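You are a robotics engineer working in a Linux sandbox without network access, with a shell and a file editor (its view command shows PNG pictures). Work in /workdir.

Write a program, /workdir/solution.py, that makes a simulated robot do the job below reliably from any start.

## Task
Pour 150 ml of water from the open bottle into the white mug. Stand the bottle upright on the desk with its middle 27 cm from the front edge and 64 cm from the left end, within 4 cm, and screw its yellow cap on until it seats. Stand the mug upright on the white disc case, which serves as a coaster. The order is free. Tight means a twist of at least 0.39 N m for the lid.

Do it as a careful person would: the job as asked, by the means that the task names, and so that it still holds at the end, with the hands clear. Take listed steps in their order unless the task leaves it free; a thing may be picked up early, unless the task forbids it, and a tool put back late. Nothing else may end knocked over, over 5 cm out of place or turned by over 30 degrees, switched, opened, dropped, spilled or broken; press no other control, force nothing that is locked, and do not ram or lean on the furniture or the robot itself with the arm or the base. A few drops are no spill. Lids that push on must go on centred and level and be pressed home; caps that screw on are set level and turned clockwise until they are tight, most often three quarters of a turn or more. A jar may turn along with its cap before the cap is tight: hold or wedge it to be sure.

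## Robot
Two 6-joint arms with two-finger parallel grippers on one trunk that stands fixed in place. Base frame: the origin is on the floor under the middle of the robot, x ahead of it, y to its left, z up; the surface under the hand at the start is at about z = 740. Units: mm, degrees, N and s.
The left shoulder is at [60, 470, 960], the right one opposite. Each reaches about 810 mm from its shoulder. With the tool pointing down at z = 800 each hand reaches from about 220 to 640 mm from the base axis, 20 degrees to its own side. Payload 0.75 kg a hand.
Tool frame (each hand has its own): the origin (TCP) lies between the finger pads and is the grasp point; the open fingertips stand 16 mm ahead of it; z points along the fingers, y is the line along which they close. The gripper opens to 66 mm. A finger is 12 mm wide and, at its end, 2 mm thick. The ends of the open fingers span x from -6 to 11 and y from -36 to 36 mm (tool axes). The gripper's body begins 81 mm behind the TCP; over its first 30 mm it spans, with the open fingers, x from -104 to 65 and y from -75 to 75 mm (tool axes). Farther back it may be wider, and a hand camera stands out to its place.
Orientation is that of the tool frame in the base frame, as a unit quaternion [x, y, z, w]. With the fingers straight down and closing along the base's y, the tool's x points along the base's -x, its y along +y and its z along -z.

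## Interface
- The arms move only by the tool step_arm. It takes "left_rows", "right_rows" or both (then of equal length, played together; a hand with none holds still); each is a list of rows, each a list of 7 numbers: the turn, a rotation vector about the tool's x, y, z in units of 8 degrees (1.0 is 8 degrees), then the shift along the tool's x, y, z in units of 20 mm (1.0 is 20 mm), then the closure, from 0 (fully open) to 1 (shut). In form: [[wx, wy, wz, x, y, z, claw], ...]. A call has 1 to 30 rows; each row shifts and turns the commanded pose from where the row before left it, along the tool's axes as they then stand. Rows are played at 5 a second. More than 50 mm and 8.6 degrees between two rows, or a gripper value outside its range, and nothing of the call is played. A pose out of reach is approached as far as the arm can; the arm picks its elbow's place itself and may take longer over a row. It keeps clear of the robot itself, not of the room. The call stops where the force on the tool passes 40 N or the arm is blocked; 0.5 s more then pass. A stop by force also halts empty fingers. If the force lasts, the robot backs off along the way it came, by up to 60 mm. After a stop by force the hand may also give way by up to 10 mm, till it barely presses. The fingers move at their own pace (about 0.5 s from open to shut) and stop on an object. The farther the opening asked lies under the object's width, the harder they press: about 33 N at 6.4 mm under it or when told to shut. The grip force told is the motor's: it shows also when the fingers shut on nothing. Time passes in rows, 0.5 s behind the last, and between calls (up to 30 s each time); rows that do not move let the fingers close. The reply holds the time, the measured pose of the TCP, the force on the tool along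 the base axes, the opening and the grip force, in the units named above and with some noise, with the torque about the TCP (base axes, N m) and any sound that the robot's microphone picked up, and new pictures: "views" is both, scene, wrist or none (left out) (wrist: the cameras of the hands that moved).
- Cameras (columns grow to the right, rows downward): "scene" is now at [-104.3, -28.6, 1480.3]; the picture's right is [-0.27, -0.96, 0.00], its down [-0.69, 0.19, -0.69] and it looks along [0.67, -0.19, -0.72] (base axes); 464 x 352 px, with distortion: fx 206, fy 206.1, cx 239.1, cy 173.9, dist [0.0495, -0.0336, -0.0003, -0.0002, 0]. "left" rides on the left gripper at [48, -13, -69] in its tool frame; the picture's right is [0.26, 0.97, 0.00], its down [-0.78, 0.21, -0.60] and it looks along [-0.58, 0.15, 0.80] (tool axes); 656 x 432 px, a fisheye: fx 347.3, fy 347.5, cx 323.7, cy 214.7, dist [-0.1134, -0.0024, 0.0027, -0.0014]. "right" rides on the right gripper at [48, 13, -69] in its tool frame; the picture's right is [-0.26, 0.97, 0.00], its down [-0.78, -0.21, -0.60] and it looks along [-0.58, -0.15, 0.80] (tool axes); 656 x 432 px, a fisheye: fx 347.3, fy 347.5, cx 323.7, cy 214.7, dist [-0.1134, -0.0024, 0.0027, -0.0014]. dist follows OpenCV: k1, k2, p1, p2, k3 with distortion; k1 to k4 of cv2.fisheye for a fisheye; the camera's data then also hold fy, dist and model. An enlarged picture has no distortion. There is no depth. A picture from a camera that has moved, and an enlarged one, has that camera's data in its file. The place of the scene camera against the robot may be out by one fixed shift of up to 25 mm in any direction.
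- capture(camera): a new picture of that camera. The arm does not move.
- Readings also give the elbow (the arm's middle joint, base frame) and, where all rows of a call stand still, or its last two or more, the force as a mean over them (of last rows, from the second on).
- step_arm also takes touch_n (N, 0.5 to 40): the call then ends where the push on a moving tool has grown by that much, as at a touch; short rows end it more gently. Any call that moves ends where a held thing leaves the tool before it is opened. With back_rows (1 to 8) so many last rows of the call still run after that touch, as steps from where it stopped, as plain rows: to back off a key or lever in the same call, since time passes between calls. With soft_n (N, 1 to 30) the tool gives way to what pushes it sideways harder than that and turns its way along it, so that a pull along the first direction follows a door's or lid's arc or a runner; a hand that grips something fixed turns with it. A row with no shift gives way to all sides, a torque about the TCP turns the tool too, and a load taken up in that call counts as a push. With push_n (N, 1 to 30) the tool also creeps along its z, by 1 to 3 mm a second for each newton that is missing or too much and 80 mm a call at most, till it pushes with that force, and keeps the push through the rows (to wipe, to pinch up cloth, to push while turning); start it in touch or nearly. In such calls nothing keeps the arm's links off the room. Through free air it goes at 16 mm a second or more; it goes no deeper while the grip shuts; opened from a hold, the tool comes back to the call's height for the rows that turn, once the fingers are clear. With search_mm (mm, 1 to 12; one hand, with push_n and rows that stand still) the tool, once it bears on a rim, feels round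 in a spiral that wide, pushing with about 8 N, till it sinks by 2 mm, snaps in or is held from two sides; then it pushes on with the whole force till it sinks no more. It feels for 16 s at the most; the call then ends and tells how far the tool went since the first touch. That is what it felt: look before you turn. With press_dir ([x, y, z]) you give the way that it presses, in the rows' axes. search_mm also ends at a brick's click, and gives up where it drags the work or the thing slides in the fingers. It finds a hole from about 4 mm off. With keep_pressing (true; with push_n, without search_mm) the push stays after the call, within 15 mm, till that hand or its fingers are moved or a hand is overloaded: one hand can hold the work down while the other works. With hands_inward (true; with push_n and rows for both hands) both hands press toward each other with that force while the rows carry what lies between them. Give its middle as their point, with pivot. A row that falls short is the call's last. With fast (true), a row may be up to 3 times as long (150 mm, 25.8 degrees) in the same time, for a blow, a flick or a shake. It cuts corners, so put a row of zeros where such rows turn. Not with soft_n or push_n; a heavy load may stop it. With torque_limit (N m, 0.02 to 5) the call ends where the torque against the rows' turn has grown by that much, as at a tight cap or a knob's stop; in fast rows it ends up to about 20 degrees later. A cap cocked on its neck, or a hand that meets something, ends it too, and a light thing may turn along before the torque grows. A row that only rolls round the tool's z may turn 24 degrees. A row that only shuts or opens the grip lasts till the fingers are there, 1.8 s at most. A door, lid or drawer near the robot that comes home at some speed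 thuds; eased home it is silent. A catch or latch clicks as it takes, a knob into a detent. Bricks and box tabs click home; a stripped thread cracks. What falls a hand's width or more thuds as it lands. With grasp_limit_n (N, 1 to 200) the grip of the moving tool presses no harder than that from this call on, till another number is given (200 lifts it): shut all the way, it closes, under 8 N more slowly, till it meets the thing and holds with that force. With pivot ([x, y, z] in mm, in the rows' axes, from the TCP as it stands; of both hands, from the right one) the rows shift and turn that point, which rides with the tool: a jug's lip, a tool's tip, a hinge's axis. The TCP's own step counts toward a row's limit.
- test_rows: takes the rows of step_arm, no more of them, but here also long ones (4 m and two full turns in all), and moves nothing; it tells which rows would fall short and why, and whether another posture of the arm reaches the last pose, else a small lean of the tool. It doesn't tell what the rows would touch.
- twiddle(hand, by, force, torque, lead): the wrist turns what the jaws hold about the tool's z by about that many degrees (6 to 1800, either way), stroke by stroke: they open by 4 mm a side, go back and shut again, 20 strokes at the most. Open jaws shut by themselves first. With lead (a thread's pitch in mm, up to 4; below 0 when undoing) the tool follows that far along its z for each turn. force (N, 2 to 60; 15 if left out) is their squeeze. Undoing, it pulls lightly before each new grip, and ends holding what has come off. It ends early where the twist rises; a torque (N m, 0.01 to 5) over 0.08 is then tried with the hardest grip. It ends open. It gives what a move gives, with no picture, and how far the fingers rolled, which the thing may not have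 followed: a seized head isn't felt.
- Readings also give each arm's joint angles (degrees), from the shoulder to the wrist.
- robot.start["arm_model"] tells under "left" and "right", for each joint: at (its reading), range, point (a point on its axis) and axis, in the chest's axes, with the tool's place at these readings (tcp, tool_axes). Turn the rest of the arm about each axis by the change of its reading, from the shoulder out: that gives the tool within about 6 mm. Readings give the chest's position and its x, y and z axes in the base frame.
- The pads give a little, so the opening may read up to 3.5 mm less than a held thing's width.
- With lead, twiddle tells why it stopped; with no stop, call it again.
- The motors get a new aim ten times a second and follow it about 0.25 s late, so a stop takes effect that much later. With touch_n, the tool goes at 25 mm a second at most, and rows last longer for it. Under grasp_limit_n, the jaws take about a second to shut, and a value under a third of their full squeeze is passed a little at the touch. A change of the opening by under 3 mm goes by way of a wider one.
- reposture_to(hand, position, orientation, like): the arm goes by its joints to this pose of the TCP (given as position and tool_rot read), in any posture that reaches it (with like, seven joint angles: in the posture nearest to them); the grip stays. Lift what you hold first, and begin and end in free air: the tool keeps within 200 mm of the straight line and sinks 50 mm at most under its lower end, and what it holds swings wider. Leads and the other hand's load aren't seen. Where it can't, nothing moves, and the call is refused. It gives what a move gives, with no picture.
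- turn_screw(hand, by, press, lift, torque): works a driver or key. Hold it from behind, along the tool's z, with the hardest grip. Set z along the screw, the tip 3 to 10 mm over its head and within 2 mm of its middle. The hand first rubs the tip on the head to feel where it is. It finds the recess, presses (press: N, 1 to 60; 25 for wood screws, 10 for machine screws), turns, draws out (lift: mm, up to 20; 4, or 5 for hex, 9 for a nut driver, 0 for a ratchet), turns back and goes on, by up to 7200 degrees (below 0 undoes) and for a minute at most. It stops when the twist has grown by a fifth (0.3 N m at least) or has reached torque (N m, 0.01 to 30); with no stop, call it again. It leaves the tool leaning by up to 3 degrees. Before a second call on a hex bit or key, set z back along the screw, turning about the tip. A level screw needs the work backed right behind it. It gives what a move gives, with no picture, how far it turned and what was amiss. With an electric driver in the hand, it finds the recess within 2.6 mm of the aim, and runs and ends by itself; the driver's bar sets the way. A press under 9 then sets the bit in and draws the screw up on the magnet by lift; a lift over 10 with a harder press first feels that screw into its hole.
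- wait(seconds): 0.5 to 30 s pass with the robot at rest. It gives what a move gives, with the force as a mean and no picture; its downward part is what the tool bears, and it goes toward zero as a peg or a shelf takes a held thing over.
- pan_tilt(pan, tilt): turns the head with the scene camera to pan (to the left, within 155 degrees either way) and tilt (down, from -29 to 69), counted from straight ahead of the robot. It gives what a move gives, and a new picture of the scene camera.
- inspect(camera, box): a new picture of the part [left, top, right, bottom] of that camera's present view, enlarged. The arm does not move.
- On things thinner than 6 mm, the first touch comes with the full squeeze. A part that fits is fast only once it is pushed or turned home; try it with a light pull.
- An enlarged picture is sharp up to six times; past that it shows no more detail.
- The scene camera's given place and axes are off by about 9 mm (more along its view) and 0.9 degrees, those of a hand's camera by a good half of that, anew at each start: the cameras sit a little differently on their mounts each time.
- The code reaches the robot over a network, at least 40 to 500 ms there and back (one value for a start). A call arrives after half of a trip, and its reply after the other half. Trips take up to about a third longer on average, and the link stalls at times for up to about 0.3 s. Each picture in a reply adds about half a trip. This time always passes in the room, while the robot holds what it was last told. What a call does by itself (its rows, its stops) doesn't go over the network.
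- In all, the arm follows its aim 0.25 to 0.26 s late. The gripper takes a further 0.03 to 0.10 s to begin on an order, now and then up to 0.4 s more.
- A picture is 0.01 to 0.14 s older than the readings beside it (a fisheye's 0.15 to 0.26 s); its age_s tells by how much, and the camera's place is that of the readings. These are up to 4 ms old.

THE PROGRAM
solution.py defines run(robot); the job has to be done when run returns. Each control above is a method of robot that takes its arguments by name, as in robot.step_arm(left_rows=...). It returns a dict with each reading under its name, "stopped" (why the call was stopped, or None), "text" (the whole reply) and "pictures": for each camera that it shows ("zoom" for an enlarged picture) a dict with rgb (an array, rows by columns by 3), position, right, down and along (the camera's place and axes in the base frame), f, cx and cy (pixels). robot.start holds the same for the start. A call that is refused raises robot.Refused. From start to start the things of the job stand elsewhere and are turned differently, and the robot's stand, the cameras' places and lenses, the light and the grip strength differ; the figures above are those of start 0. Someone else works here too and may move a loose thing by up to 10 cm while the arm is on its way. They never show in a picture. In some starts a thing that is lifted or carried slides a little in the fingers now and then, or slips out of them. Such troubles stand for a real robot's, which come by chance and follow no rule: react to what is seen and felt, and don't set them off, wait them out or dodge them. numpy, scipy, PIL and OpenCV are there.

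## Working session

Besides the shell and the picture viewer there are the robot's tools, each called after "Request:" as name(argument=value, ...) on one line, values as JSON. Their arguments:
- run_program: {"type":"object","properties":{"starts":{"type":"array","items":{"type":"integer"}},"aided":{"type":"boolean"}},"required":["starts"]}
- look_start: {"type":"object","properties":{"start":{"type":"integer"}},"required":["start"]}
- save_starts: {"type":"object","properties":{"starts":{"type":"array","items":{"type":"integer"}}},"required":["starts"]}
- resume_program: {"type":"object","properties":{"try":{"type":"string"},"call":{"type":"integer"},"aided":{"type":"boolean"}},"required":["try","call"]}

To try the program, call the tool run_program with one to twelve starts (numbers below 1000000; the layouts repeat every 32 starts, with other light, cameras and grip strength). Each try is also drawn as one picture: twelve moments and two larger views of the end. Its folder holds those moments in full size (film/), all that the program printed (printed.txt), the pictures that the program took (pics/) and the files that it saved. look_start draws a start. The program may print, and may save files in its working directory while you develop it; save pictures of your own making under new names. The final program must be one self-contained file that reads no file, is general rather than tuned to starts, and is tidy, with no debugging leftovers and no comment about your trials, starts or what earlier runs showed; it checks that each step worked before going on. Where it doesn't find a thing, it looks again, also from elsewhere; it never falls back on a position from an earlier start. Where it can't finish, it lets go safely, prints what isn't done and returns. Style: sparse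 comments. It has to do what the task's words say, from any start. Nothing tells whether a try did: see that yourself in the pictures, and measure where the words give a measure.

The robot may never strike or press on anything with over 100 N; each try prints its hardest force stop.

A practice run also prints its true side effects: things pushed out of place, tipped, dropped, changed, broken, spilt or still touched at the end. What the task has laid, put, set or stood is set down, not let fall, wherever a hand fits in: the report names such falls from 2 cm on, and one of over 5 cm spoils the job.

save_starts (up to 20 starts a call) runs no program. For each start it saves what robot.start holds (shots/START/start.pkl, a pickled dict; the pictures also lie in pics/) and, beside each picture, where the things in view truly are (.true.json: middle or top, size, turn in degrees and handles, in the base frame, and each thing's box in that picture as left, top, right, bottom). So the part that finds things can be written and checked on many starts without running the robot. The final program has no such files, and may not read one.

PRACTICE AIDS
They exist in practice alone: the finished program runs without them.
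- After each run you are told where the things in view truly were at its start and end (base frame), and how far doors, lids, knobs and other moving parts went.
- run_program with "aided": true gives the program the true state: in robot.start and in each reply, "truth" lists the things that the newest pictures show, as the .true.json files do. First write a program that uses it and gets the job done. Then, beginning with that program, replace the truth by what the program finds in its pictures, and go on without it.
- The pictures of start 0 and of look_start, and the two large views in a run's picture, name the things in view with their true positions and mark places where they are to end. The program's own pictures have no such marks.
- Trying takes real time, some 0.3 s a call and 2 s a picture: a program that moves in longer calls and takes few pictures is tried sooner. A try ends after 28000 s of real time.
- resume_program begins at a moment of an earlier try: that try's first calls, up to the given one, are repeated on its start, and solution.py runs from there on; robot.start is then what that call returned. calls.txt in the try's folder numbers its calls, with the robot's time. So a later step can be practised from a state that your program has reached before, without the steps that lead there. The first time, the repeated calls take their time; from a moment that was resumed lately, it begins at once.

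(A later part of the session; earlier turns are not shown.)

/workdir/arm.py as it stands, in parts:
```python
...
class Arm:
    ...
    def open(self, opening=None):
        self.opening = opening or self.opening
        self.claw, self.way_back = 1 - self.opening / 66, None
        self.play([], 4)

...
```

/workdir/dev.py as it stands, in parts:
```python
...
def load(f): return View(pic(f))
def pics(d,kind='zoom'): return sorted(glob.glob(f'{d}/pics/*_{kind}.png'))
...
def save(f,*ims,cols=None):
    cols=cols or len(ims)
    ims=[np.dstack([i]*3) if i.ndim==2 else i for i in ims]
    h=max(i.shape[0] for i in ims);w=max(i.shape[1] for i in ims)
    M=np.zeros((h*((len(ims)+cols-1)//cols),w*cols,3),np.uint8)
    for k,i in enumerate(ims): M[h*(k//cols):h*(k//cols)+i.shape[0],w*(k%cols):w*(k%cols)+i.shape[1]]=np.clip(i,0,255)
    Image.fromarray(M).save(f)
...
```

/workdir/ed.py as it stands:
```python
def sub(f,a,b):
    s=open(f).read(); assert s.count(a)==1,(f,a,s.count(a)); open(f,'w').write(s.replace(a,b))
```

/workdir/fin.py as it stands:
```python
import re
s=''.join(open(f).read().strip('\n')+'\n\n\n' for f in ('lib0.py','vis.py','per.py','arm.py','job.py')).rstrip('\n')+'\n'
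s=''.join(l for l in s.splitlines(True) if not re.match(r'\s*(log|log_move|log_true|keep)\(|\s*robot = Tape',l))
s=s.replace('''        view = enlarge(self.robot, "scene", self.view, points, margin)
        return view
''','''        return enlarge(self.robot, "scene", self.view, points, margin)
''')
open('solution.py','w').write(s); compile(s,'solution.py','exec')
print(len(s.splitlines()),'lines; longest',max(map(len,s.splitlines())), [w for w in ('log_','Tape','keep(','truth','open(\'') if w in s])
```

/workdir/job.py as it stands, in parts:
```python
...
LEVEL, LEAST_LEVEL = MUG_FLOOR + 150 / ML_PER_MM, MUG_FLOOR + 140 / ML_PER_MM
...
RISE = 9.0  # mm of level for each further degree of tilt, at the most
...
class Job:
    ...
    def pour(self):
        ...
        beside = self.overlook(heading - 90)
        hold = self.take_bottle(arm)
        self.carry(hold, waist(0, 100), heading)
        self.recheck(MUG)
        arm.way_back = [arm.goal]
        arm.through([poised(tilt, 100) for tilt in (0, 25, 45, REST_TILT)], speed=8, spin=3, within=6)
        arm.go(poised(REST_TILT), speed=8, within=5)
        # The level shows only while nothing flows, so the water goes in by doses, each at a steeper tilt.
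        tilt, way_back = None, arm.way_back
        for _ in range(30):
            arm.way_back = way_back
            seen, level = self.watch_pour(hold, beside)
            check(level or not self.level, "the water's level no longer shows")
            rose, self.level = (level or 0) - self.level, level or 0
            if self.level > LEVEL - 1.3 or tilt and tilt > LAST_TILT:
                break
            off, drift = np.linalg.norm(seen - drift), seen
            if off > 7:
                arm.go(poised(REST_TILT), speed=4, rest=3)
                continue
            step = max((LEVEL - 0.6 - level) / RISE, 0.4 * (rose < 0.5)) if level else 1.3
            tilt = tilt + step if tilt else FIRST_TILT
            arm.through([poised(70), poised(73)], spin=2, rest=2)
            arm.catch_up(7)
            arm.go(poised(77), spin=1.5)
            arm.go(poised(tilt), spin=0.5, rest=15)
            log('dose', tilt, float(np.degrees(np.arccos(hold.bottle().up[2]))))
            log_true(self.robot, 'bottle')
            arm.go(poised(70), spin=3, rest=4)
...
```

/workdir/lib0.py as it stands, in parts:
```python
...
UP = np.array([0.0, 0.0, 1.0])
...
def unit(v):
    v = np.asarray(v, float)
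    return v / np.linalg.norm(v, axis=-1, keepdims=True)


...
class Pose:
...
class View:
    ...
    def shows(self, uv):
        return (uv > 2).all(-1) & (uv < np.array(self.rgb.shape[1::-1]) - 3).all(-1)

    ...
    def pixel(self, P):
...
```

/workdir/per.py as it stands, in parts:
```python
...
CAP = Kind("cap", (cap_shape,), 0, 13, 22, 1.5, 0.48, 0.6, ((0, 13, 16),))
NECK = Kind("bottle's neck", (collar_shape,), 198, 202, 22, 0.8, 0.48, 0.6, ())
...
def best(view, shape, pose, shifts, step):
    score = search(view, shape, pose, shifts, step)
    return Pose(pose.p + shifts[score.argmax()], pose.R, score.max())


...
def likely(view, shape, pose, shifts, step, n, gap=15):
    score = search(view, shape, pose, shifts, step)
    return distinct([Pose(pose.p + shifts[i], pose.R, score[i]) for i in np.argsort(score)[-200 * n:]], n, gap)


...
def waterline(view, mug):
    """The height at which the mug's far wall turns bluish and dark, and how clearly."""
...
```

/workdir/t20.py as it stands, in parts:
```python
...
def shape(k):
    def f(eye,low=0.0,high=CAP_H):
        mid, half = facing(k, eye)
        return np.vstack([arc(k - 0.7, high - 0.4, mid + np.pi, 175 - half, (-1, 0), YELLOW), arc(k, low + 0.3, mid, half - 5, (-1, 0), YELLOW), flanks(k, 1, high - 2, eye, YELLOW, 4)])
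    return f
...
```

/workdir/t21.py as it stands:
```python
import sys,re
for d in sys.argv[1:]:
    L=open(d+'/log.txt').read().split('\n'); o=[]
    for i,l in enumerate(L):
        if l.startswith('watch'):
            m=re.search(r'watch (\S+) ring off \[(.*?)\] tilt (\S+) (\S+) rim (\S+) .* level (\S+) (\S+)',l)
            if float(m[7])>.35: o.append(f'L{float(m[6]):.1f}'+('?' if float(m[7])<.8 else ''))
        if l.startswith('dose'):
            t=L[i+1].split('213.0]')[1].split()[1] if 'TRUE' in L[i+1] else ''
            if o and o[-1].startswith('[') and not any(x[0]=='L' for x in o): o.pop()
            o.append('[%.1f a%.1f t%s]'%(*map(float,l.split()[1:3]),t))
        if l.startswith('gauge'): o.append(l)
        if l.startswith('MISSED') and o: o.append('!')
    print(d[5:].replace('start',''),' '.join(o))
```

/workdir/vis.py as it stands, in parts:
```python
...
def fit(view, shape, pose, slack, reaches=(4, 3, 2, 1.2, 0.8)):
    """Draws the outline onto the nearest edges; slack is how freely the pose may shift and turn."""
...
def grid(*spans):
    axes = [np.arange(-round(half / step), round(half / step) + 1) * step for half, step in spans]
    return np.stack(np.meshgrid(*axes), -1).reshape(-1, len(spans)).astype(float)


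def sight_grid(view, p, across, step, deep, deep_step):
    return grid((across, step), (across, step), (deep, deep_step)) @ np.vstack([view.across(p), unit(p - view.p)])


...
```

```bash
cd /workdir && cat t41.py; cat t7.py; cat dbg.py | head -80; python3 t21.py runs/038_start* runs/037_start* runs/036_start*
```

```text
# pour with the second camera: ring over the rim, as triangulated and truly
import sys,re,numpy as np
N=lambda s:[float(x) for x in re.findall(r'-?\d+\.?\d*',s)]
for d in sys.argv[1:]:
    L=open(d+'/log.txt').read().split('\n'); rows=[]; H=[]; S=[]; sc=[]; V=[]
    for i,l in enumerate(L):
        if l.startswith('watch'): t=N(L[i+1]) if 'TRUE' in L[i+1] else None
        if l.startswith('  view'): v=l.split()[1]
        if l.startswith('beside'): b=N(l); sc.append(N(L[i-1].split('in tool')[0])[-1]); V.append(v)
        if l.startswith('ring '):
            r=N(l); rows.append([*b[:6],*r,r[2]-(t[2]+91.6*np.cos(np.radians(t[7]))-845) if t else 0])
        if l.startswith('dose') and 'TRUE' in L[i+1]: H.append(N(L[i+1])[2]-845)
    if rows:
        R=np.array(rows); f=lambda a:' '.join('%.0f'%x for x in a)
        print(d[5:].replace('start',''),'n',len(R),'score %.2f-%.2f'%(min(sc),max(sc)),'| miss',f(np.linalg.norm(R[:,:3]-R[:,3:6],axis=1)),'| dz',f(R[:,5]),'| z err',f(R[:,9]),'| last ring',f(R[-1,6:9]),'| H',f(H),'v',V[0],V[-1])
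from dev import *
import sys
d=sys.argv[1]; cols=int(sys.argv[2]); sc=float(sys.argv[3])
ims=[]
for n in sys.argv[4:]:
    v=kept('runs/'+d,int(n)); im=np.clip(v.rgb*(170/np.percentile(v.rgb,85)),0,255).astype(np.uint8)
    im=cv2.resize(im,None,fx=sc,fy=sc,interpolation=cv2.INTER_AREA); cv2.putText(im,n,(4,16),0,.5,(255,0,0),1); ims.append(im)
save('pics/m.png',*ims,cols=cols)


import json, pickle
np.set_printoptions(precision=1, suppress=True, linewidth=250)
_n = [0]
def log(*a):
    with open('log.txt', 'a') as f:
        print(*[round(x, 2) if isinstance(x, float) else x for x in a], file=f)
def keep(view, arm=None):
    _n[0] += 1
    view.n = _n[0]
    with open('v%03d.pkl' % _n[0], 'wb') as f:
        pickle.dump(dict(png=cv2.imencode('.png', view.rgb)[1], p=view.p, R=view.R, K=view.K, model=view.model, dist=view.dist, side=arm and arm.side, tool=arm and (arm.pose.p, arm.pose.R, arm.width)), f)
    log('  view', _n[0], arm and arm.side)
def true(r):
    return {t['name']: np.array(t['centre']) for t in r['truth'] if 'centre' in t}
import os
class Tape:
    def __init__(s, robot, src=None, upto=0):
        s.robot, s.src, s.upto, s.n = robot, src and '/workdir/runs/' + src, upto, 0
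        s.Refused = robot.Refused if robot else KeyError
        os.makedirs('tape', exist_ok=True)
        s.start = s.io('start', lambda: robot.start)
    def io(s, name, f):
        code = lambda r, g: {**r, 'pictures': {k: {**p, 'rgb': g(p['rgb'])} for k, p in (r.get('pictures') or {}).items()}}
        if s.src and s.n <= s.upto:
            was, r = pickle.load(open(f'{s.src}/tape/{s.n:03d}.pkl', 'rb'))
            assert was == name, (s.n, was, name)
            out = code(r, lambda b: cv2.imdecode(b, 1))
        else:
            out = f(); r = code(out, lambda a: cv2.imencode('.png', a)[1])
        pickle.dump((name, r), open(f'tape/{s.n:03d}.pkl', 'wb'))
        Tape.n = s.n; s.n += 1
        return out
    def __getattr__(s, name):
        return lambda **k: s.io(name, lambda: getattr(s.robot, name)(**k))
def tru(r, *names):
    for t in r.get('truth', []):
        if any(n in t['name'] for n in names): log('   TRUE', *t.values())
def said(r):
    skip=('time_s','left_','right_','chest','head pan','left joints allow','right joints allow')
    return ' | '.join(l for l in r['text'].split('\n') if l.strip() and not l.startswith(skip))
def log_move(a):
    r=a.reply
    log(a.side, '#%d'%getattr(Tape,'n',0), 't', r['time_s'], 'goal', a.goal.p, 'err', a.pose.p - a.goal.p, rotvec(a.pose.R @ a.goal.R.T), 'F', np.array(r[a.side+'_ft_force']).round(), 'q', np.array(r[a.side+'_joint angles'])[[0,1,3,4,5,6]].round(), 'w', a.width, said(r))
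def log_true(robot,*names):
    if 'truth' in robot.start: tru(robot.capture(camera='scene'),*names)
TAPE=()
038_124 [82.1 a78.8 t82] L26.1? [83.9 a80.5 t84] L34.6 [84.7 a81.7 t85] L42.9 ! ! !
038_125 [84.7 a82.5 t83] L30.9 [85.9 a83.6 t84] L37.8 [86.4 a84.1 t85] L41.3 [86.5 a84.2 t85] L43.2 gauge 43.37 0.99 !
038_126 [86.0 a84.4 t82] L27.1? [87.7 a86.0 t84] L36.4 [88.3 a86.7 t85] L41.9 gauge 42.23 1.0
038_127 [83.4 a83.1 t82] L23.5? [84.7 a84.7 t83] L31.4? [85.9 a85.8 t85] L38.6 [86.3 a86.1 t85] L41.5 gauge 41.56 0.99
038_128 [83.4 a81.1 t82] L25.4? [85.3 a83.1 t84] L36.0 [86.0 a84.1 t85] L43.4 gauge 43.51 0.98 ! !
038_129 [82.1 a84.6 t83] L28.1? [83.7 a86.2 t85] L36.7 [84.3 a87.0 t85] L43.4 gauge 43.33 0.98
038_130 [82.1 a83.1 t83] L25.8? [83.9 a84.8 t84] L35.5 [84.7 a85.6 t85] L41.6 gauge 41.86 1.0
038_131 [87.3 a87.5 t84] L36.8 [87.9 a88.0 t84] L39.6 [88.2 a88.4 t85] L41.0 [88.3 a88.3 t85] L42.0 !
038_132 [84.7 a86.6 t83] L31.1 [85.9 a87.8 t84] L37.8 [86.4 a88.2 t84] L41.6 gauge 41.86 0.97
038_133 [84.7 a85.0 t83] L30.6 [86.0 a86.4 t84] L38.6 [86.4 a86.9 t85] L42.9 gauge 43.2 0.96
038_141 [83.4 a83.6 t83] L30.8 [84.7 a84.8 t85] L39.4 [85.0 a85.2 t85] L41.3 [85.1 a85.0 t85] L42.2 gauge 42.24 0.99
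038_142 [84.7 a83.0 t83] L31.2 [85.9 a84.0 t84] L38.2 [86.4 a84.3 t85] L40.2 [86.6 a84.7 t85] L42.5 !
037_112 [83.5 a80.5 t83] L32.0? [84.5 a81.5 t84] L38.8 [84.8 a82.0 t85] L42.8 gauge 43.11 0.99
037_113 [83.5 a81.6 t83] L27.6 [85.0 a83.2 t84] L37.1 [85.5 a83.6 t85] L42.1 gauge 42.11 1.0
037_114 [85.0 a85.9 t83] L30.6 [86.2 a87.2 t84] L38.9 [86.4 a87.5 t85] L41.9 gauge 42.09 0.99
037_115 [86.5 a85.4 t84] L31.9 [87.5 a86.5 t85] L39.6 [87.7 a86.5 t85] L41.5 gauge 41.64 1.0
037_116 [83.5 a83.6 t83] L27.9 [85.0 a85.4 t85] L38.6 [85.3 a85.6 t85] L42.6 gauge 42.72 1.0
037_117 [83.5 a78.7 t82] L27.0? [85.1 a80.3 t84] L35.6 [85.7 a80.5 t84] L39.9 [85.9 a81.0 t85] L43.6 gauge 43.29 1.0
037_118 [85.0 a86.8 t84] L36.1 [85.6 a87.3 t85] L40.3 [85.7 a87.5 t85] L41.9 gauge 42.06 0.99
037_119 [85.0 a84.1 t83] L31.7 [86.1 a85.3 t83] L31.6 [87.1 a86.0 t83] L34.1 [87.9 a86.9 t84] L37.9 [88.3 a87.3 t85] L40.6 [88.4 a87.6 t85] L42.5 !
037_120 [83.5 a85.5 t84] L32.7 [84.5 a86.4 t85] L39.1 [84.7 a86.8 t85] L43.8 gauge 43.7 1.0
037_121 [80.5 a83.4 t83] L24.9? [82.3 a85.1 t84] L35.3 [83.0 a85.9 t85] L41.4 gauge 41.16 0.97
037_122 [83.5 a83.5 t83] L26.9? [85.1 a85.0 t84] L36.3 [85.7 a85.6 t85] L40.1 [85.8 a85.8 t85] L41.6 gauge 41.91 0.98
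037_123 [85.0 a83.4 t84] L34.8? [85.7 a84.3 t85] L40.9 gauge 40.75 1.0
036_100 [85.0 a86.0 t83] L25.7? [86.7 a87.5 t84] L34.2 [87.5 a88.7 t85] L41.4 gauge 41.24 1.0
036_101 [85.0 a85.7 t83] L32.0? [86.0 a86.9 t85] L39.4? [86.2 a87.0 t85] L41.5? gauge 41.38 1.0
036_106 [83.5 a82.3 t83] L25.6? [85.0 a83.6 t84] L34.6 [85.7 a84.5 t85] L40.2 [85.9 a84.4 t85] L42.2 gauge 42.36 1.0
036_108 [83.5 a84.0 t82] L26.0? [85.0 a85.5 t84] L35.2 [85.7 a86.2 t85] L39.0? [85.9 a86.6 t85] L42.2? !
036_65 [83.5 a85.8 t84] L36.8 [84.0 a86.5 t85] L41.6 gauge 41.8 1.0
036_67 [85.0 a86.8 t85] L40.5 [85.1 a86.9 t85] L43.6 gauge 43.69 1.0
```

```bash
cd /workdir && cat dev.py | head -50; cat runs/039_start204/pics/205_zoom.json | head -c 900; ls runs/039_start204/pics | sed -n '/^15/,/^22/p' | grep png | tr '\n' ' '
```

```text
import json,glob,os,pickle
exec(open('/workdir/lib0.py').read()+open('/workdir/vis.py').read()+open('/workdir/per.py').read())
from PIL import Image
np.set_printoptions(precision=2,suppress=True,linewidth=200)
def pic(f):
    j=json.load(open(f[:-4]+'.json')); j['rgb']=np.array(Image.open(f).convert('RGB')); return j
def load(f): return View(pic(f))
def pics(d,kind='zoom'): return sorted(glob.glob(f'{d}/pics/*_{kind}.png'))
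def truth(d): return {t['name']:t for t in json.load(open(d+'/truth.json'))}
def recs(d): return [json.loads(l) for l in open(d+'/rec.txt')]
def grab(img,uv):
    uv=np.asarray(uv,np.float32)
    return cv2.remap(img,uv[...,0],uv[...,1],cv2.INTER_LINEAR)
def save(f,*ims,cols=None):
    cols=cols or len(ims)
    ims=[np.dstack([i]*3) if i.ndim==2 else i for i in ims]
    h=max(i.shape[0] for i in ims);w=max(i.shape[1] for i in ims)
    M=np.zeros((h*((len(ims)+cols-1)//cols),w*cols,3),np.uint8)
    for k,i in enumerate(ims): M[h*(k//cols):h*(k//cols)+i.shape[0],w*(k%cols):w*(k%cols)+i.shape[1]]=np.clip(i,0,255)
    Image.fromarray(M).save(f)
def dots(img,uv,c=(255,0,0)):
    for u in np.asarray(uv).reshape(-1,2):
        if np.all(np.abs(u)<5000): cv2.circle(img,tuple(int(round(x*16)) for x in u),8,c,-1,cv2.LINE_AA,4)

def draw(v,shape,pose,im=None,c=(255,0,0)):
    if im is None: im=np.clip(v.rgb*(150/np.percentile(v.rgb,80)),0,255).astype(np.uint8)
    dots(im,outline(v,shape,pose)[1],c); return im
def kept(d,n):
    k=pickle.load(open(f'{d}/v{n:03d}.pkl','rb'))
    v=View(dict(position=k['p'],right=k['R'][:,0],down=k['R'][:,1],along=k['R'][:,2],f=k['K'][0,0],fy=k['K'][1,1],cx=k['K'][0,2],cy=k['K'][1,2],model=k['model'],dist=k['dist'],rgb=cv2.imdecode(k['png'],1)))
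    v.side=k['side']
    if k['tool']: v.tool=Pose(*k['tool'][:2]); v.width=k['tool'][2]
    return v
{"position": [-102.8, -0.1, 1476.9], "right": [-0.0004, -1.0, 0.0], "down": [-0.7427, 0.0003, -0.6696], "along": [0.6696, -0.0003, -0.7427], "f": 1236.4, "cx": 110.3, "cy": 274.8, "age_s": 0.021}151_zoom.png 152_zoom.png 154_zoom.png 159_zoom.png 163_zoom.png 164_zoom.png 170_zoom.png 175_zoom.png 176_zoom.png 181_zoom.png 182_zoom.png 189_zoom.png 190_zoom.png 197_zoom.png 198_zoom.png 205_zoom.png 206_zoom.png 213_zoom.png 214_zoom.png 
```

```bash
cd /workdir && cat > t46.py <<'E'
# level in the mug in each scene zoom of an unaided run that shows it
import sys
from dev import *
off={1:(50,-50),3:(50,-50),27:(50,-50),**{k:(0,50) for k in (5,6,7,10,20,29)},**{k:(0,-50) for k in (9,14,21,25,26,28,31)}}
for d in sys.argv[1:]:
    s=int(d.split('start')[1]); o=off.get(s%32,(0,0)); c=np.array([540+o[0],o[1],750.]); out=[]; mug=None
    for f in pics(d):
        j=json.load(open(f[:-4]+'.json'))
        if j['position'][2]<1400: continue
        v=load(f)
        if not v.shows(v.pixel(c+95*UP)) or j['f']<900: continue
        g=best(v,mug_shape,Pose(c),grid((30,1.5),(30,1.5),(0,1)),1.5)
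        m=fit(v,mug_shape,g,(10,10,10,.5,.5,0))
        if m.score<.45: continue
        l,sc=waterline(v,m)
        if sc>.45: out.append('%s:%.1f(%.2f)'%(os.path.basename(f)[:3],l,sc))
    print(s,' '.join(out))
E
python3 t46.py runs/039_start*
```

```text
200 157:32.3(0.98) 165:38.2(1.00) 173:42.4(1.00) 203:42.5(1.00) 206:42.4(1.00) 214:42.3(1.00) 364:42.4(1.00) 367:42.4(1.00)
201 286:27.1(0.92) 295:35.7(0.95) 305:35.7(0.95) 314:38.7(0.99) 322:39.3(0.94) 331:39.2(0.97) 340:40.0(0.98) 348:41.0(0.99) 357:40.9(0.96) 366:41.6(0.95) 382:41.1(1.00) 383:41.5(0.99) 388:41.2(0.99) 389:41.6(1.00) 392:41.2(0.99) 406:41.3(0.97) 437:41.7(1.00) 638:40.3(0.73) 639:41.6(0.99) 641:40.3(0.74) 642:41.5(1.00)
202 220:30.8(0.86) 229:38.9(0.95) 238:40.2(0.97) 248:44.3(0.97) 281:44.4(0.99) 284:44.4(1.00) 292:44.4(1.00) 407:44.3(0.89) 408:44.5(0.97) 409:44.3(1.00) 411:44.2(0.89) 412:44.5(0.98) 413:44.3(0.99)
203 
204 205:25.2(0.81) 213:35.5(0.95) 222:41.3(0.96) 231:41.3(0.94) 240:45.4(0.95) 269:45.6(1.00) 272:45.4(1.00) 280:45.7(1.00) 309:45.7(0.95) 411:45.4(1.00) 412:45.4(0.98) 416:45.4(0.99) 417:45.5(1.00)
205 230:31.2(0.96) 239:37.3(0.98) 248:40.4(0.98) 278:40.6(1.00) 281:40.4(1.00) 289:40.3(1.00) 527:40.5(1.00) 533:40.4(1.00) 638:40.5(1.00) 643:40.6(1.00) 648:40.7(1.00) 682:46.0(0.46) 684:45.5(0.47)
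206 243:29.0(0.85) 252:38.6(0.98) 262:43.1(1.00) 289:43.1(1.00) 292:42.9(1.00) 300:43.0(1.00) 415:42.9(0.63) 416:43.1(1.00) 418:42.7(0.62) 419:43.0(1.00)
207 156:25.2(0.77) 164:35.1(1.00) 173:42.0(1.00) 204:42.0(1.00) 212:41.9(1.00) 337:42.0(1.00) 340:42.0(1.00)
208 180:38.8(0.86) 218:42.9(0.97) 221:43.0(0.99) 349:43.0(0.99) 353:42.9(0.98)
209 280:29.7(1.00) 289:38.1(1.00) 298:42.3(0.99) 327:42.6(1.00) 330:42.5(1.00) 337:42.6(1.00) 496:42.3(1.00) 497:42.6(1.00) 499:42.3(1.00) 500:42.6(1.00)
210 184:29.1(0.79) 193:37.6(1.00) 202:41.6(1.00) 232:40.5(1.00) 235:41.9(1.00) 242:42.0(1.00) 366:41.3(1.00) 370:40.8(1.00)
211 231:27.7(0.83) 240:36.0(0.89) 249:41.7(0.93) 279:41.7(1.00) 282:41.8(0.99) 290:41.6(0.98) 409:42.9(0.94) 410:41.9(0.99) 412:43.0(0.94) 413:41.7(1.00)
```

```bash
cd /workdir && cat > t47.py <<'E'
import sys
from dev import *
off={1:(50,-50),3:(50,-50),27:(50,-50),**{k:(0,50) for k in (5,6,7,10,20,29)},**{k:(0,-50) for k in (9,14,21,25,26,28,31)}}
for d in sys.argv[1:]:
    s=int(d.split('start')[1]); o=off.get(s%32,(0,0)); c=np.array([540+o[0],o[1],750.])
    print(s)
    n=0
    for f in pics(d)[::-1]:
        j=json.load(open(f[:-4]+'.json'))
        if j['position'][2]<1400: continue
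        v=load(f)
        if not v.shows(v.pixel(c+95*UP)) or j['f']<900: continue
        for dz in (-20,0,20):
            g=best(v,mug_shape,Pose(c+dz*UP),grid((45,1.5),(45,1.5),(0,1)),1.5)
            m=fit(v,mug_shape,g,(30,30,30,.5,.5,0))
            l,sc=waterline(v,m)
            print('  ',os.path.basename(f)[:3],dz,m.p,round(m.score,2),round(l,1),round(sc,2))
        n+=1
        if n>6: break
E
python3 t47.py runs/039_start203 runs/039_start205
```

```text
203
   391 -20 [544.92 -20.44 724.78] 0.23 35.6 0.04
   391 0 [549.03  19.14 781.6 ] 0.84 41.8 1.0
   391 20 [547.57  19.05 782.89] 0.84 41.9 1.0
   390 -20 [539.31 -19.39 729.28] 0.24 6.3 0.0
   390 0 [531.78 -35.75 747.3 ] 0.21 6.3 0.0
   390 20 [508.02 -33.79 769.42] 0.2 6.3 0.0
   388 -20 [543.91 -20.48 725.91] 0.22 6.3 0.0
   388 0 [549.23  19.13 781.39] 0.85 41.8 1.0
   388 20 [547.56  19.01 782.82] 0.83 42.0 1.0
   387 -20 [543.16 -20.17 726.07] 0.25 39.3 0.02
   387 0 [531.02 -35.45 748.25] 0.19 31.2 0.0
   387 20 [503.88 -33.96 773.16] 0.2 6.3 0.0
   272 -20 [541.12 -19.62 727.81] 0.21 38.2 0.06
   272 0 [548.56  19.16 782.  ] 0.81 41.9 1.0
   272 20 [547.61  19.06 782.79] 0.81 42.0 1.0
   239 -20 [551.31 -34.17 727.97] 0.21 32.4 0.03
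   239 0 [567.97  17.98 763.74] 0.7 41.6 0.56
   239 20 [549.09  18.87 781.34] 0.82 42.2 0.59
   226 -20 [546.7  -35.04 732.56] 0.22 34.0 0.02
   226 0 [578.99  17.51 753.47] 0.65 38.7 0.69
   226 20 [557.54  18.39 773.13] 0.64 39.8 0.61
205
   684 -20 [554.53 -10.49 757.27] 0.62 44.9 0.48
   684 0 [534.73  -8.61 776.75] 0.73 42.8 0.88
   684 20 [530.76  -8.29 780.4 ] 0.76 43.0 0.94
   683 -20 [556.56 -10.48 755.39] 0.58 44.9 0.46
   683 0 [535.73  -8.75 775.68] 0.74 43.2 0.82
   683 20 [532.55  -8.52 778.67] 0.78 43.2 0.87
   682 -20 [574.51 -11.4  736.75] 0.61 46.8 0.42
   682 0 [551.44  -9.77 759.31] 0.73 44.2 0.58
   682 20 [536.77  -9.03 774.15] 0.73 43.5 0.73
   648 -20 [534.98  -7.64 777.16] 0.74 42.2 0.97
   648 0 [530.11  -7.66 781.46] 0.78 42.6 0.97
   648 20 [529.3   -7.63 782.24] 0.78 42.6 0.97
   643 -20 [531.84  -7.92 779.81] 0.79 42.5 0.97
   643 0 [529.36  -7.85 781.99] 0.77 42.8 0.97
   643 20 [528.03  -7.8  783.17] 0.78 42.9 0.97
   638 -20 [531.77  -7.96 779.84] 0.81 42.6 0.97
   638 0 [529.05  -7.84 782.27] 0.78 42.8 0.97
   638 20 [527.86  -7.8  783.34] 0.78 42.9 0.97
   533 -20 [533.57  -7.55 778.38] 0.79 42.4 0.98
   533 0 [530.5   -7.58 781.08] 0.81 42.7 0.99
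   533 20 [529.55  -7.57 781.91] 0.8 42.8 0.99
```

```bash
cd /workdir && cat runs/039_start205/printed.txt; awk '$1>=255 && $1<=480 {printf "%s:%s:%s ", $1,$2,substr($4,1,4)}' runs/039_start205/calls.txt; echo; python3 - <<'E'
import json,glob,os
for f in sorted(glob.glob('runs/039_start205/pics/*_zoom.json')):
    n=int(os.path.basename(f)[:3]); j=json.load(open(f))
    if 290<n<640: print(n,[round(x) for x in j['position']],end=' | ')
E
```

```text
close_bottle: the cap doesn't go onto the neck
close_bottle: the bottle has slid in the fingers
Done, with about 149 ml in the mug.
255:390.4:insp 256:392.4:step 257:393.6:step 258:393.6:insp 259:397.9:step 260:400.5:step 261:401.6:step 262:402.8:step 263:404.0:step 264:405.2:step 265:405.2:insp 266:408.5:step 267:409.7:step 268:410.9:step 269:413.0:step 270:414.6:step 271:414.7:insp 272:415.0:insp 273:418.6:repo 274:420.2:step 275:423.2:step 276:423.2:insp 277:424.9:step 278:424.9:insp 279:431.1:repo 280:432.4:step 281:434.8:step 282:434.9:insp 283:440.1:step 284:443.9:step 285:444.0:insp 286:446.8:step 287:446.8:insp 288:449.4:step 289:449.4:insp 290:451.5:step 291:452.7:step 292:453.9:step 293:455.1:step 294:456.8:step 295:456.9:insp 296:459.0:step 297:460.2:step 298:463.8:step 299:465.0:step 300:467.8:step 301:467.8:insp 302:468.1:insp 303:470.5:step 304:471.7:step 305:472.8:step 306:472.9:insp 307:475.3:step 308:475.4:insp 309:477.3:step 310:477.3:insp 311:478.6:step 312:479.8:step 313:481.0:step 314:482.1:step 315:483.3:step 316:484.5:step 317:485.7:step 318:486.9:step 319:488.0:step 320:489.2:step 321:490.4:step 322:491.6:step 323:492.7:step 324:493.9:step 325:495.1:step 326:496.2:step 327:497.4:step 328:498.6:step 329:500.6:step 330:501.7:step 331:502.9:step 332:504.1:step 333:505.3:step 334:506.4:step 335:507.6:step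 336:508.8:step 337:510.0:step 338:511.1:step 339:512.3:step 340:513.5:step 341:514.7:step 342:515.9:step 343:517.0:step 344:518.2:step 345:519.4:step 346:520.6:step 347:521.7:step 348:522.9:step 349:524.1:step 350:525.2:step 351:526.4:step 352:528.4:step 353:529.6:step 354:530.8:step 355:531.9:step 356:533.1:step 357:534.3:step 358:535.5:step 359:536.6:step 360:537.8:step 361:539.0:step 362:540.2:step 363:541.3:step 364:542.5:step 365:543.7:step 366:544.9:step 367:546.0:step 368:547.2:step 369:548.4:step 370:549.5:step 371:550.7:step 372:551.9:step 373:553.9:step 374:555.0:step 375:556.2:step 376:557.4:step 377:558.6:step 378:559.7:step 379:560.9:step 380:562.1:step 381:563.3:step 382:564.4:step 383:565.6:step 384:566.8:step 385:568.0:step 386:569.1:step 387:570.3:step 388:571.5:step 389:572.7:step 390:573.9:step 391:575.0:step 392:576.2:step 393:578.2:step 394:579.4:step 395:580.5:step 396:581.7:step 397:582.9:step 398:584.1:step 399:585.3:step 400:586.4:step 401:587.6:step 402:588.8:step 403:590.0:step 404:591.1:step 405:592.3:step 406:593.5:step 407:594.6:step 408:595.8:step 409:597.0:step 410:598.2:step 411:599.3:step 412:600.5:step 413:602.5:step 414:603.7:step 415:604.9:step 416:606.0:step 417:607.2:step 418:608.4:step 419:609.6:step 420:610.8:step 421:611.9:step 422:613.1:step 423:614.3:step 424:615.5:step 425:616.6:step 426:617.8:step 427:619.0:step 428:620.1:step 429:621.3:step 430:622.5:step 431:623.7:step 432:625.8:step 433:627.0:step 434:628.2:step 435:629.4:step 436:630.5:step 437:631.7:step 438:632.9:step 439:634.1:step 440:635.2:step 441:636.4:step 442:637.6:step 443:638.8:step 444:639.9:step 445:641.1:step 446:642.3:step 447:643.5:step 448:644.6:step 449:645.8:step 450:647.0:step 451:648.1:step 452:649.5:step 453:650.9:step 454:652.1:step 455:653.2:step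 456:654.5:step 457:655.7:step 458:656.9:step 459:658.0:step 460:659.4:step 461:660.6:step 462:661.8:step 463:666.1:step 464:671.9:step 465:673.1:step 466:678.1:step 467:680.3:step 468:684.1:step 469:687.5:step 470:690.1:repo 471:691.7:step 472:695.5:step 473:697.9:step 474:699.5:repo 475:699.6:insp 476:700.9:insp 477:701.0:insp 478:701.1:insp 479:701.9:insp 480:702.1:insp 
291 [288, 133, 820] | 292 [-103, 0, 1477] | 295 [283, 84, 821] | 303 [293, 24, 843] | 309 [294, 24, 810] | 310 [-103, 0, 1477] | 315 [-103, 0, 1477] | 317 [294, -101, 1088] | 321 [-103, 0, 1477] | 324 [374, -201, 898] | 327 [357, -205, 862] | 329 [358, -205, 842] | 335 [358, -203, 827] | 341 [376, -35, 1088] | 342 [376, -35, 1088] | 347 [373, -39, 1070] | 349 [372, -40, 1057] | 351 [373, -40, 1048] | 523 [-103, 0, 1477] | 524 [-103, 0, 1477] | 525 [-103, 0, 1477] | 526 [-103, 0, 1477] | 527 [-103, 0, 1477] | 528 [-103, 0, 1477] | 529 [-103, 0, 1477] | 532 [-103, 0, 1477] | 533 [-103, 0, 1477] | 535 [281, 118, 824] | 536 [-103, 0, 1477] | 538 [286, 88, 820] | 543 [294, 26, 844] | 547 [294, 25, 806] | 548 [-103, 0, 1477] | 551 [-103, 0, 1477] | 553 [292, -102, 1089] | 557 [-103, 0, 1477] | 560 [373, -197, 898] | 563 [356, -202, 863] | 565 [356, -202, 842] | 570 [358, -200, 828] | 576 [376, -36, 1089] | 577 [376, -36, 1089] | 581 [373, -40, 1064] | 583 [373, -40, 1052] | 586 [374, -40, 1044] | 628 [297, 24, 832] | 634 [-103, 0, 1477] | 635 [-103, 0, 1477] | 636 [-103, 0, 1477] | 637 [-103, 0, 1477] | 638 [-103, 0, 1477] | 639 [-103, 0, 1477] | 
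```

View /workdir/runs/039_start205/film.png

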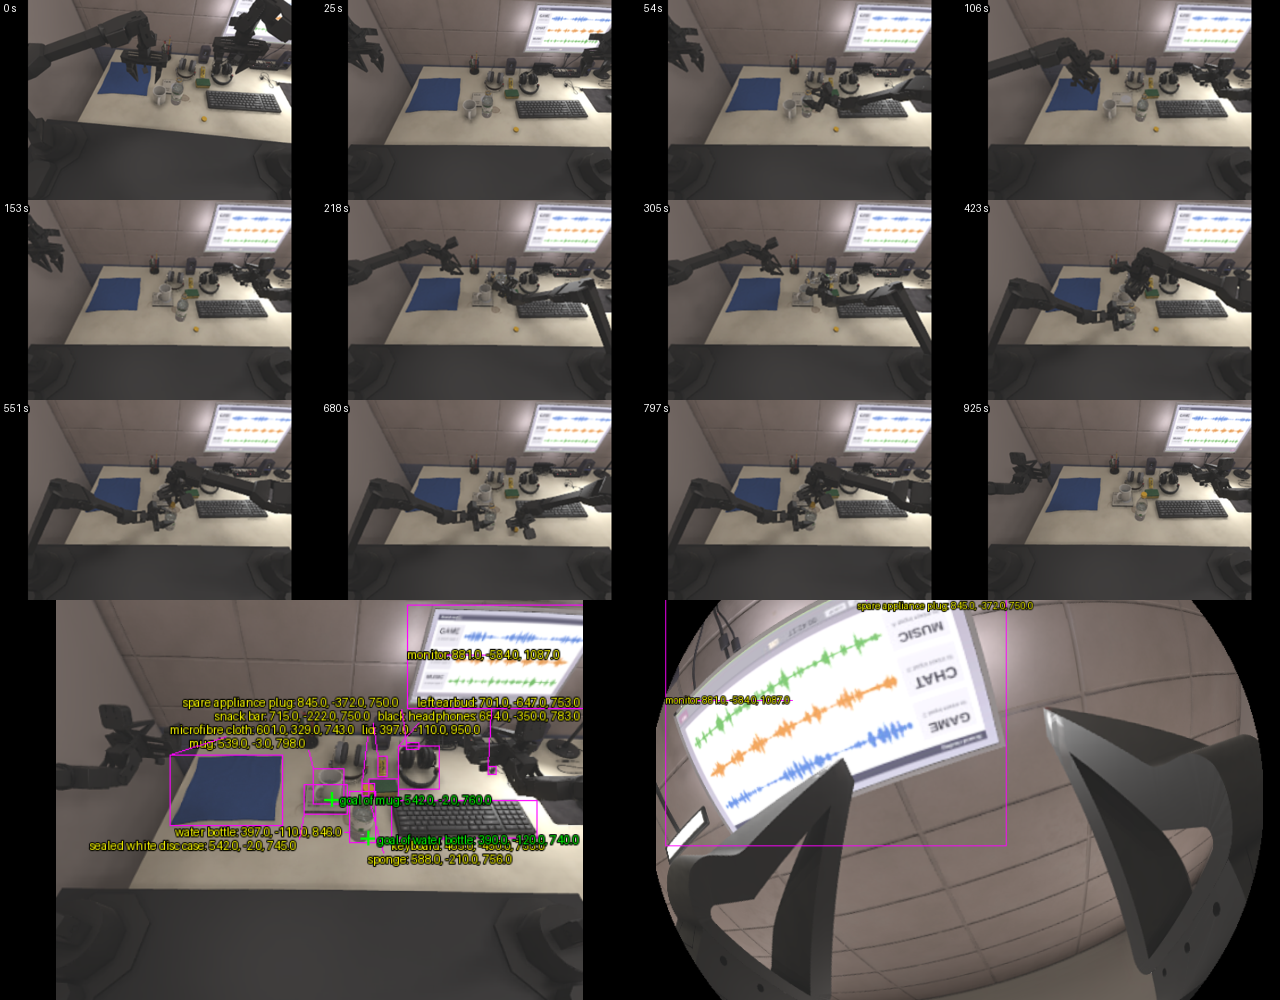

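```bash
cd /workdir && python3 - <<'E'
from dev import *
ims=[]
for n in (335,341,342,349,351,570,576,577,583,586):
    v=load(f'runs/039_start205/pics/{n:03d}_zoom.png'); im=np.clip(v.rgb*(170/np.percentile(v.rgb,85)),0,255).astype(np.uint8)
    s=330/max(im.shape[:2]); im=cv2.resize(im,None,fx=s,fy=s,interpolation=cv2.INTER_AREA); cv2.putText(im,str(n),(4,16),0,.5,(255,0,0),1); ims.append(im)
save('pics/m.png',*ims,cols=5)
E
```

```text
(no output)
```

View /workdir/pics/m.png

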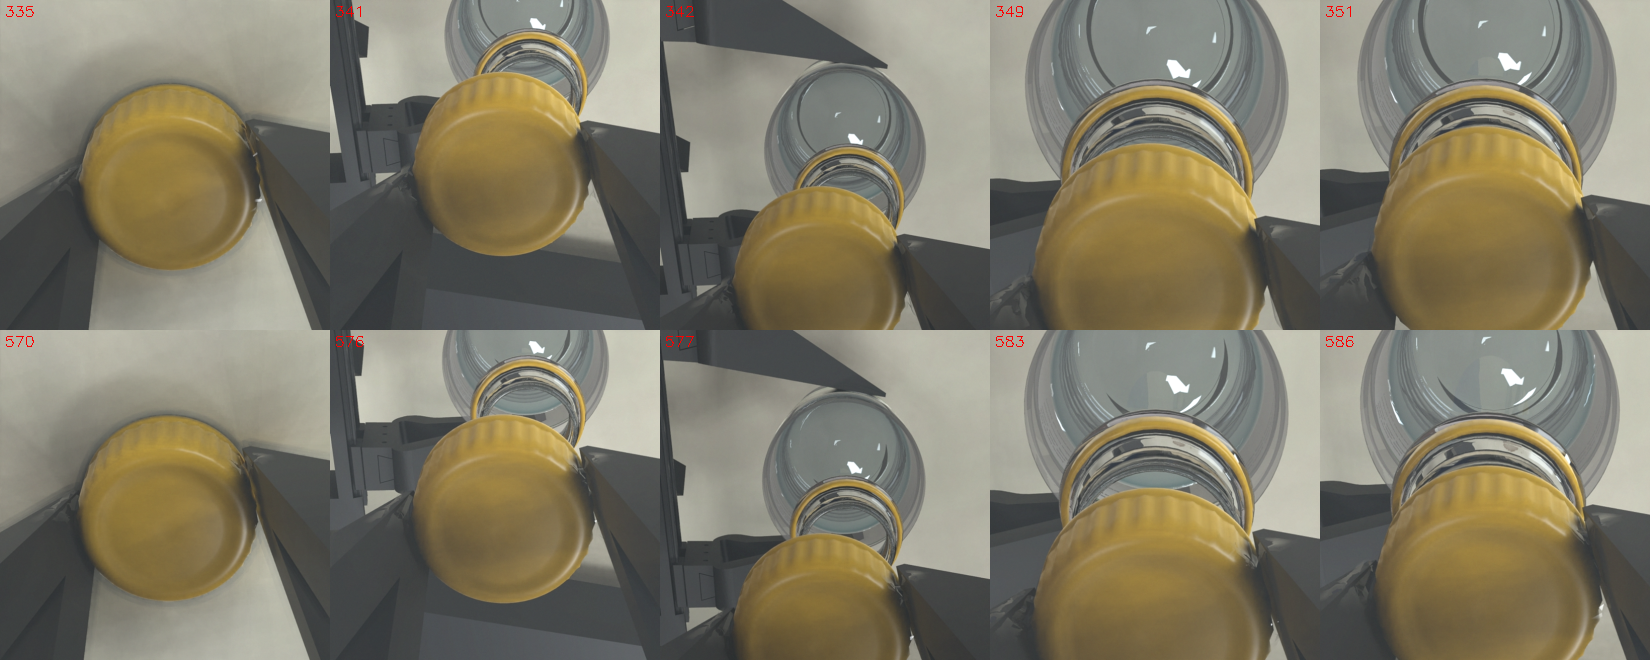

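```bash
cd /workdir && python3 - <<'E'
from dev import *
def see(view,kind,guess,span,tilt):
    g=kind.grain; ends=guess([kind.low*UP,kind.high*UP])
    shifts=sight_grid(view,ends.mean(0),span,g,0.7*span,3*g)
    found=[guess]+likely(view,kind.shapes[0],guess,shifts,g,1+span//5,7*g)
    for shape in kind.shapes:
        found=[fit(view,shape,f,(30,30,30,tilt,tilt,0),g*np.array([2.5,2,1.5,1,.6,.4])) for f in found]
    return max(found,key=lambda f:f.score)
def mid(v,d):
    h,w=v.rgb.shape[:2]; r=v.R@unit([(w/2-v.K[0,2])/v.K[0,0],(h/2-v.K[1,2])/v.K[0,0],1]); return v.p+d*r
for ns in ((335,341,342,347,349,351),(570,576,577,581,583,586)):
    for k,n in enumerate(ns):
        v=load(f'runs/039_start205/pics/{n:03d}_zoom.png')
        if k<2:
            c=see(v,CAP,Pose(mid(v,93)-6*UP),15,3); print(n,'cap',c.p,c.up,round(c.score,2),'rel cam',c.p-v.p); rel=v.R.T@(c.p-v.p)
        else:
            nk=max((see(v,NECK,Pose(mid(v,d)-200*UP),15,1) for d in (115,130,150)),key=lambda f:f.score)
            cap=v.p+v.R@rel if 0 else None
            print(n,'neck',nk.p,round(nk.score,2),'cam',v.p,'mouth rel cam',nk(213*UP)-v.p)
E
```

```text
335 cap [ 312.6  -202.29  736.3 ] [ 0. -0.  1.] 0.62 rel cam [-45.8    1.01 -91.1 ]
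341 cap [332.7  -40.84 992.47] [-0. -0.  1.] 0.69 rel cam [-43.1   -5.64 -95.43]
342 neck [328.61 -47.86 740.79] 0.56 cam [ 375.8  -35.2 1088. ] mouth rel cam [ -46.9   -12.56 -134.21]
347 neck [329.58 -47.53 740.17] 0.64 cam [ 372.9  -39.3 1070.2] mouth rel cam [ -43.29   -8.32 -117.03]
349 neck [330.2  -47.47 740.08] 0.68 cam [ 372.2  -39.7 1056.6] mouth rel cam [ -42.21   -8.   -103.52]
351 neck [331.04 -47.42 739.7 ] 0.62 cam [ 372.7  -40.3 1047.6] mouth rel cam [-42.11  -7.25 -94.9 ]
570 cap [ 310.64 -198.96  736.23] [0. 0. 1.] 0.6 rel cam [-46.96   0.94 -91.37]
576 cap [330.15 -42.79 996.89] [-0. -0.  1.] 0.67 rel cam [-45.35  -6.69 -91.91]
577 neck [326.86 -48.41 741.56] 0.62 cam [ 375.5  -36.1 1088.8] mouth rel cam [ -48.37  -12.55 -134.24]
581 neck [328.22 -48.21 739.5 ] 0.67 cam [ 373.   -39.7 1063.8] mouth rel cam [ -45.09   -8.7  -111.3 ]
583 neck [328.94 -47.89 739.71] 0.66 cam [ 373.   -39.6 1051.8] mouth rel cam [-44.44  -8.51 -99.09]
586 neck [329.33 -48.03 739.44] 0.62 cam [ 374.1  -40.5 1043.5] mouth rel cam [-45.17  -7.61 -91.06]
```

```bash
cd /workdir && grep -n -E "rose|tilt, way_back|LEVEL - 1.3" job.py && python3 - <<'E'
from ed import sub
sub('job.py',"tilt, way_back = None, arm.way_back","tilt, dry, way_back = None, 0, arm.way_back")
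sub('job.py',"rose, self.level = (level or 0) - self.level, level or 0","dry = dry + 1 if level and level < self.level + 0.5 else 0\n            self.level = level or 0")
sub('job.py',"self.level > LEVEL - 1.3","self.level > LEVEL - 1.7")
sub('job.py',"max((LEVEL - 0.6 - level) / RISE, 0.4 * (rose < 0.5))","max((LEVEL - 0.8 - level) / RISE, min(0.15 * dry, 0.4))")
E
python3 fin.py && diff old/solution_039.py solution.py; cp solution.py old/solution_040.py; md5sum solution.py
```

```text
411:        tilt, way_back = None, arm.way_back
416:            rose, self.level = (level or 0) - self.level, level or 0
417:            if self.level > LEVEL - 1.3 or tilt and tilt > LAST_TILT:
423:            step = max((LEVEL - 0.6 - level) / RISE, 0.4 * (rose < 0.5)) if level else 1.3
1304 lines; longest 133 []
1115c1115
<         tilt, way_back = None, arm.way_back
---
>         tilt, dry, way_back = None, 0, arm.way_back
1120,1121c1120,1122
<             rose, self.level = (level or 0) - self.level, level or 0
<             if self.level > LEVEL - 1.3 or tilt and tilt > LAST_TILT:
---
>             dry = dry + 1 if level and level < self.level + 0.5 else 0
>             self.level = level or 0
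>             if self.level > LEVEL - 1.7 or tilt and tilt > LAST_TILT:
1127c1128
<             step = max((LEVEL - 0.6 - level) / RISE, 0.4 * (rose < 0.5)) if level else 1.3
---
>             step = max((LEVEL - 0.8 - level) / RISE, min(0.15 * dry, 0.4)) if level else 1.3
df95cf6a0a8f0270bddb5086b507e34b  solution.py
```

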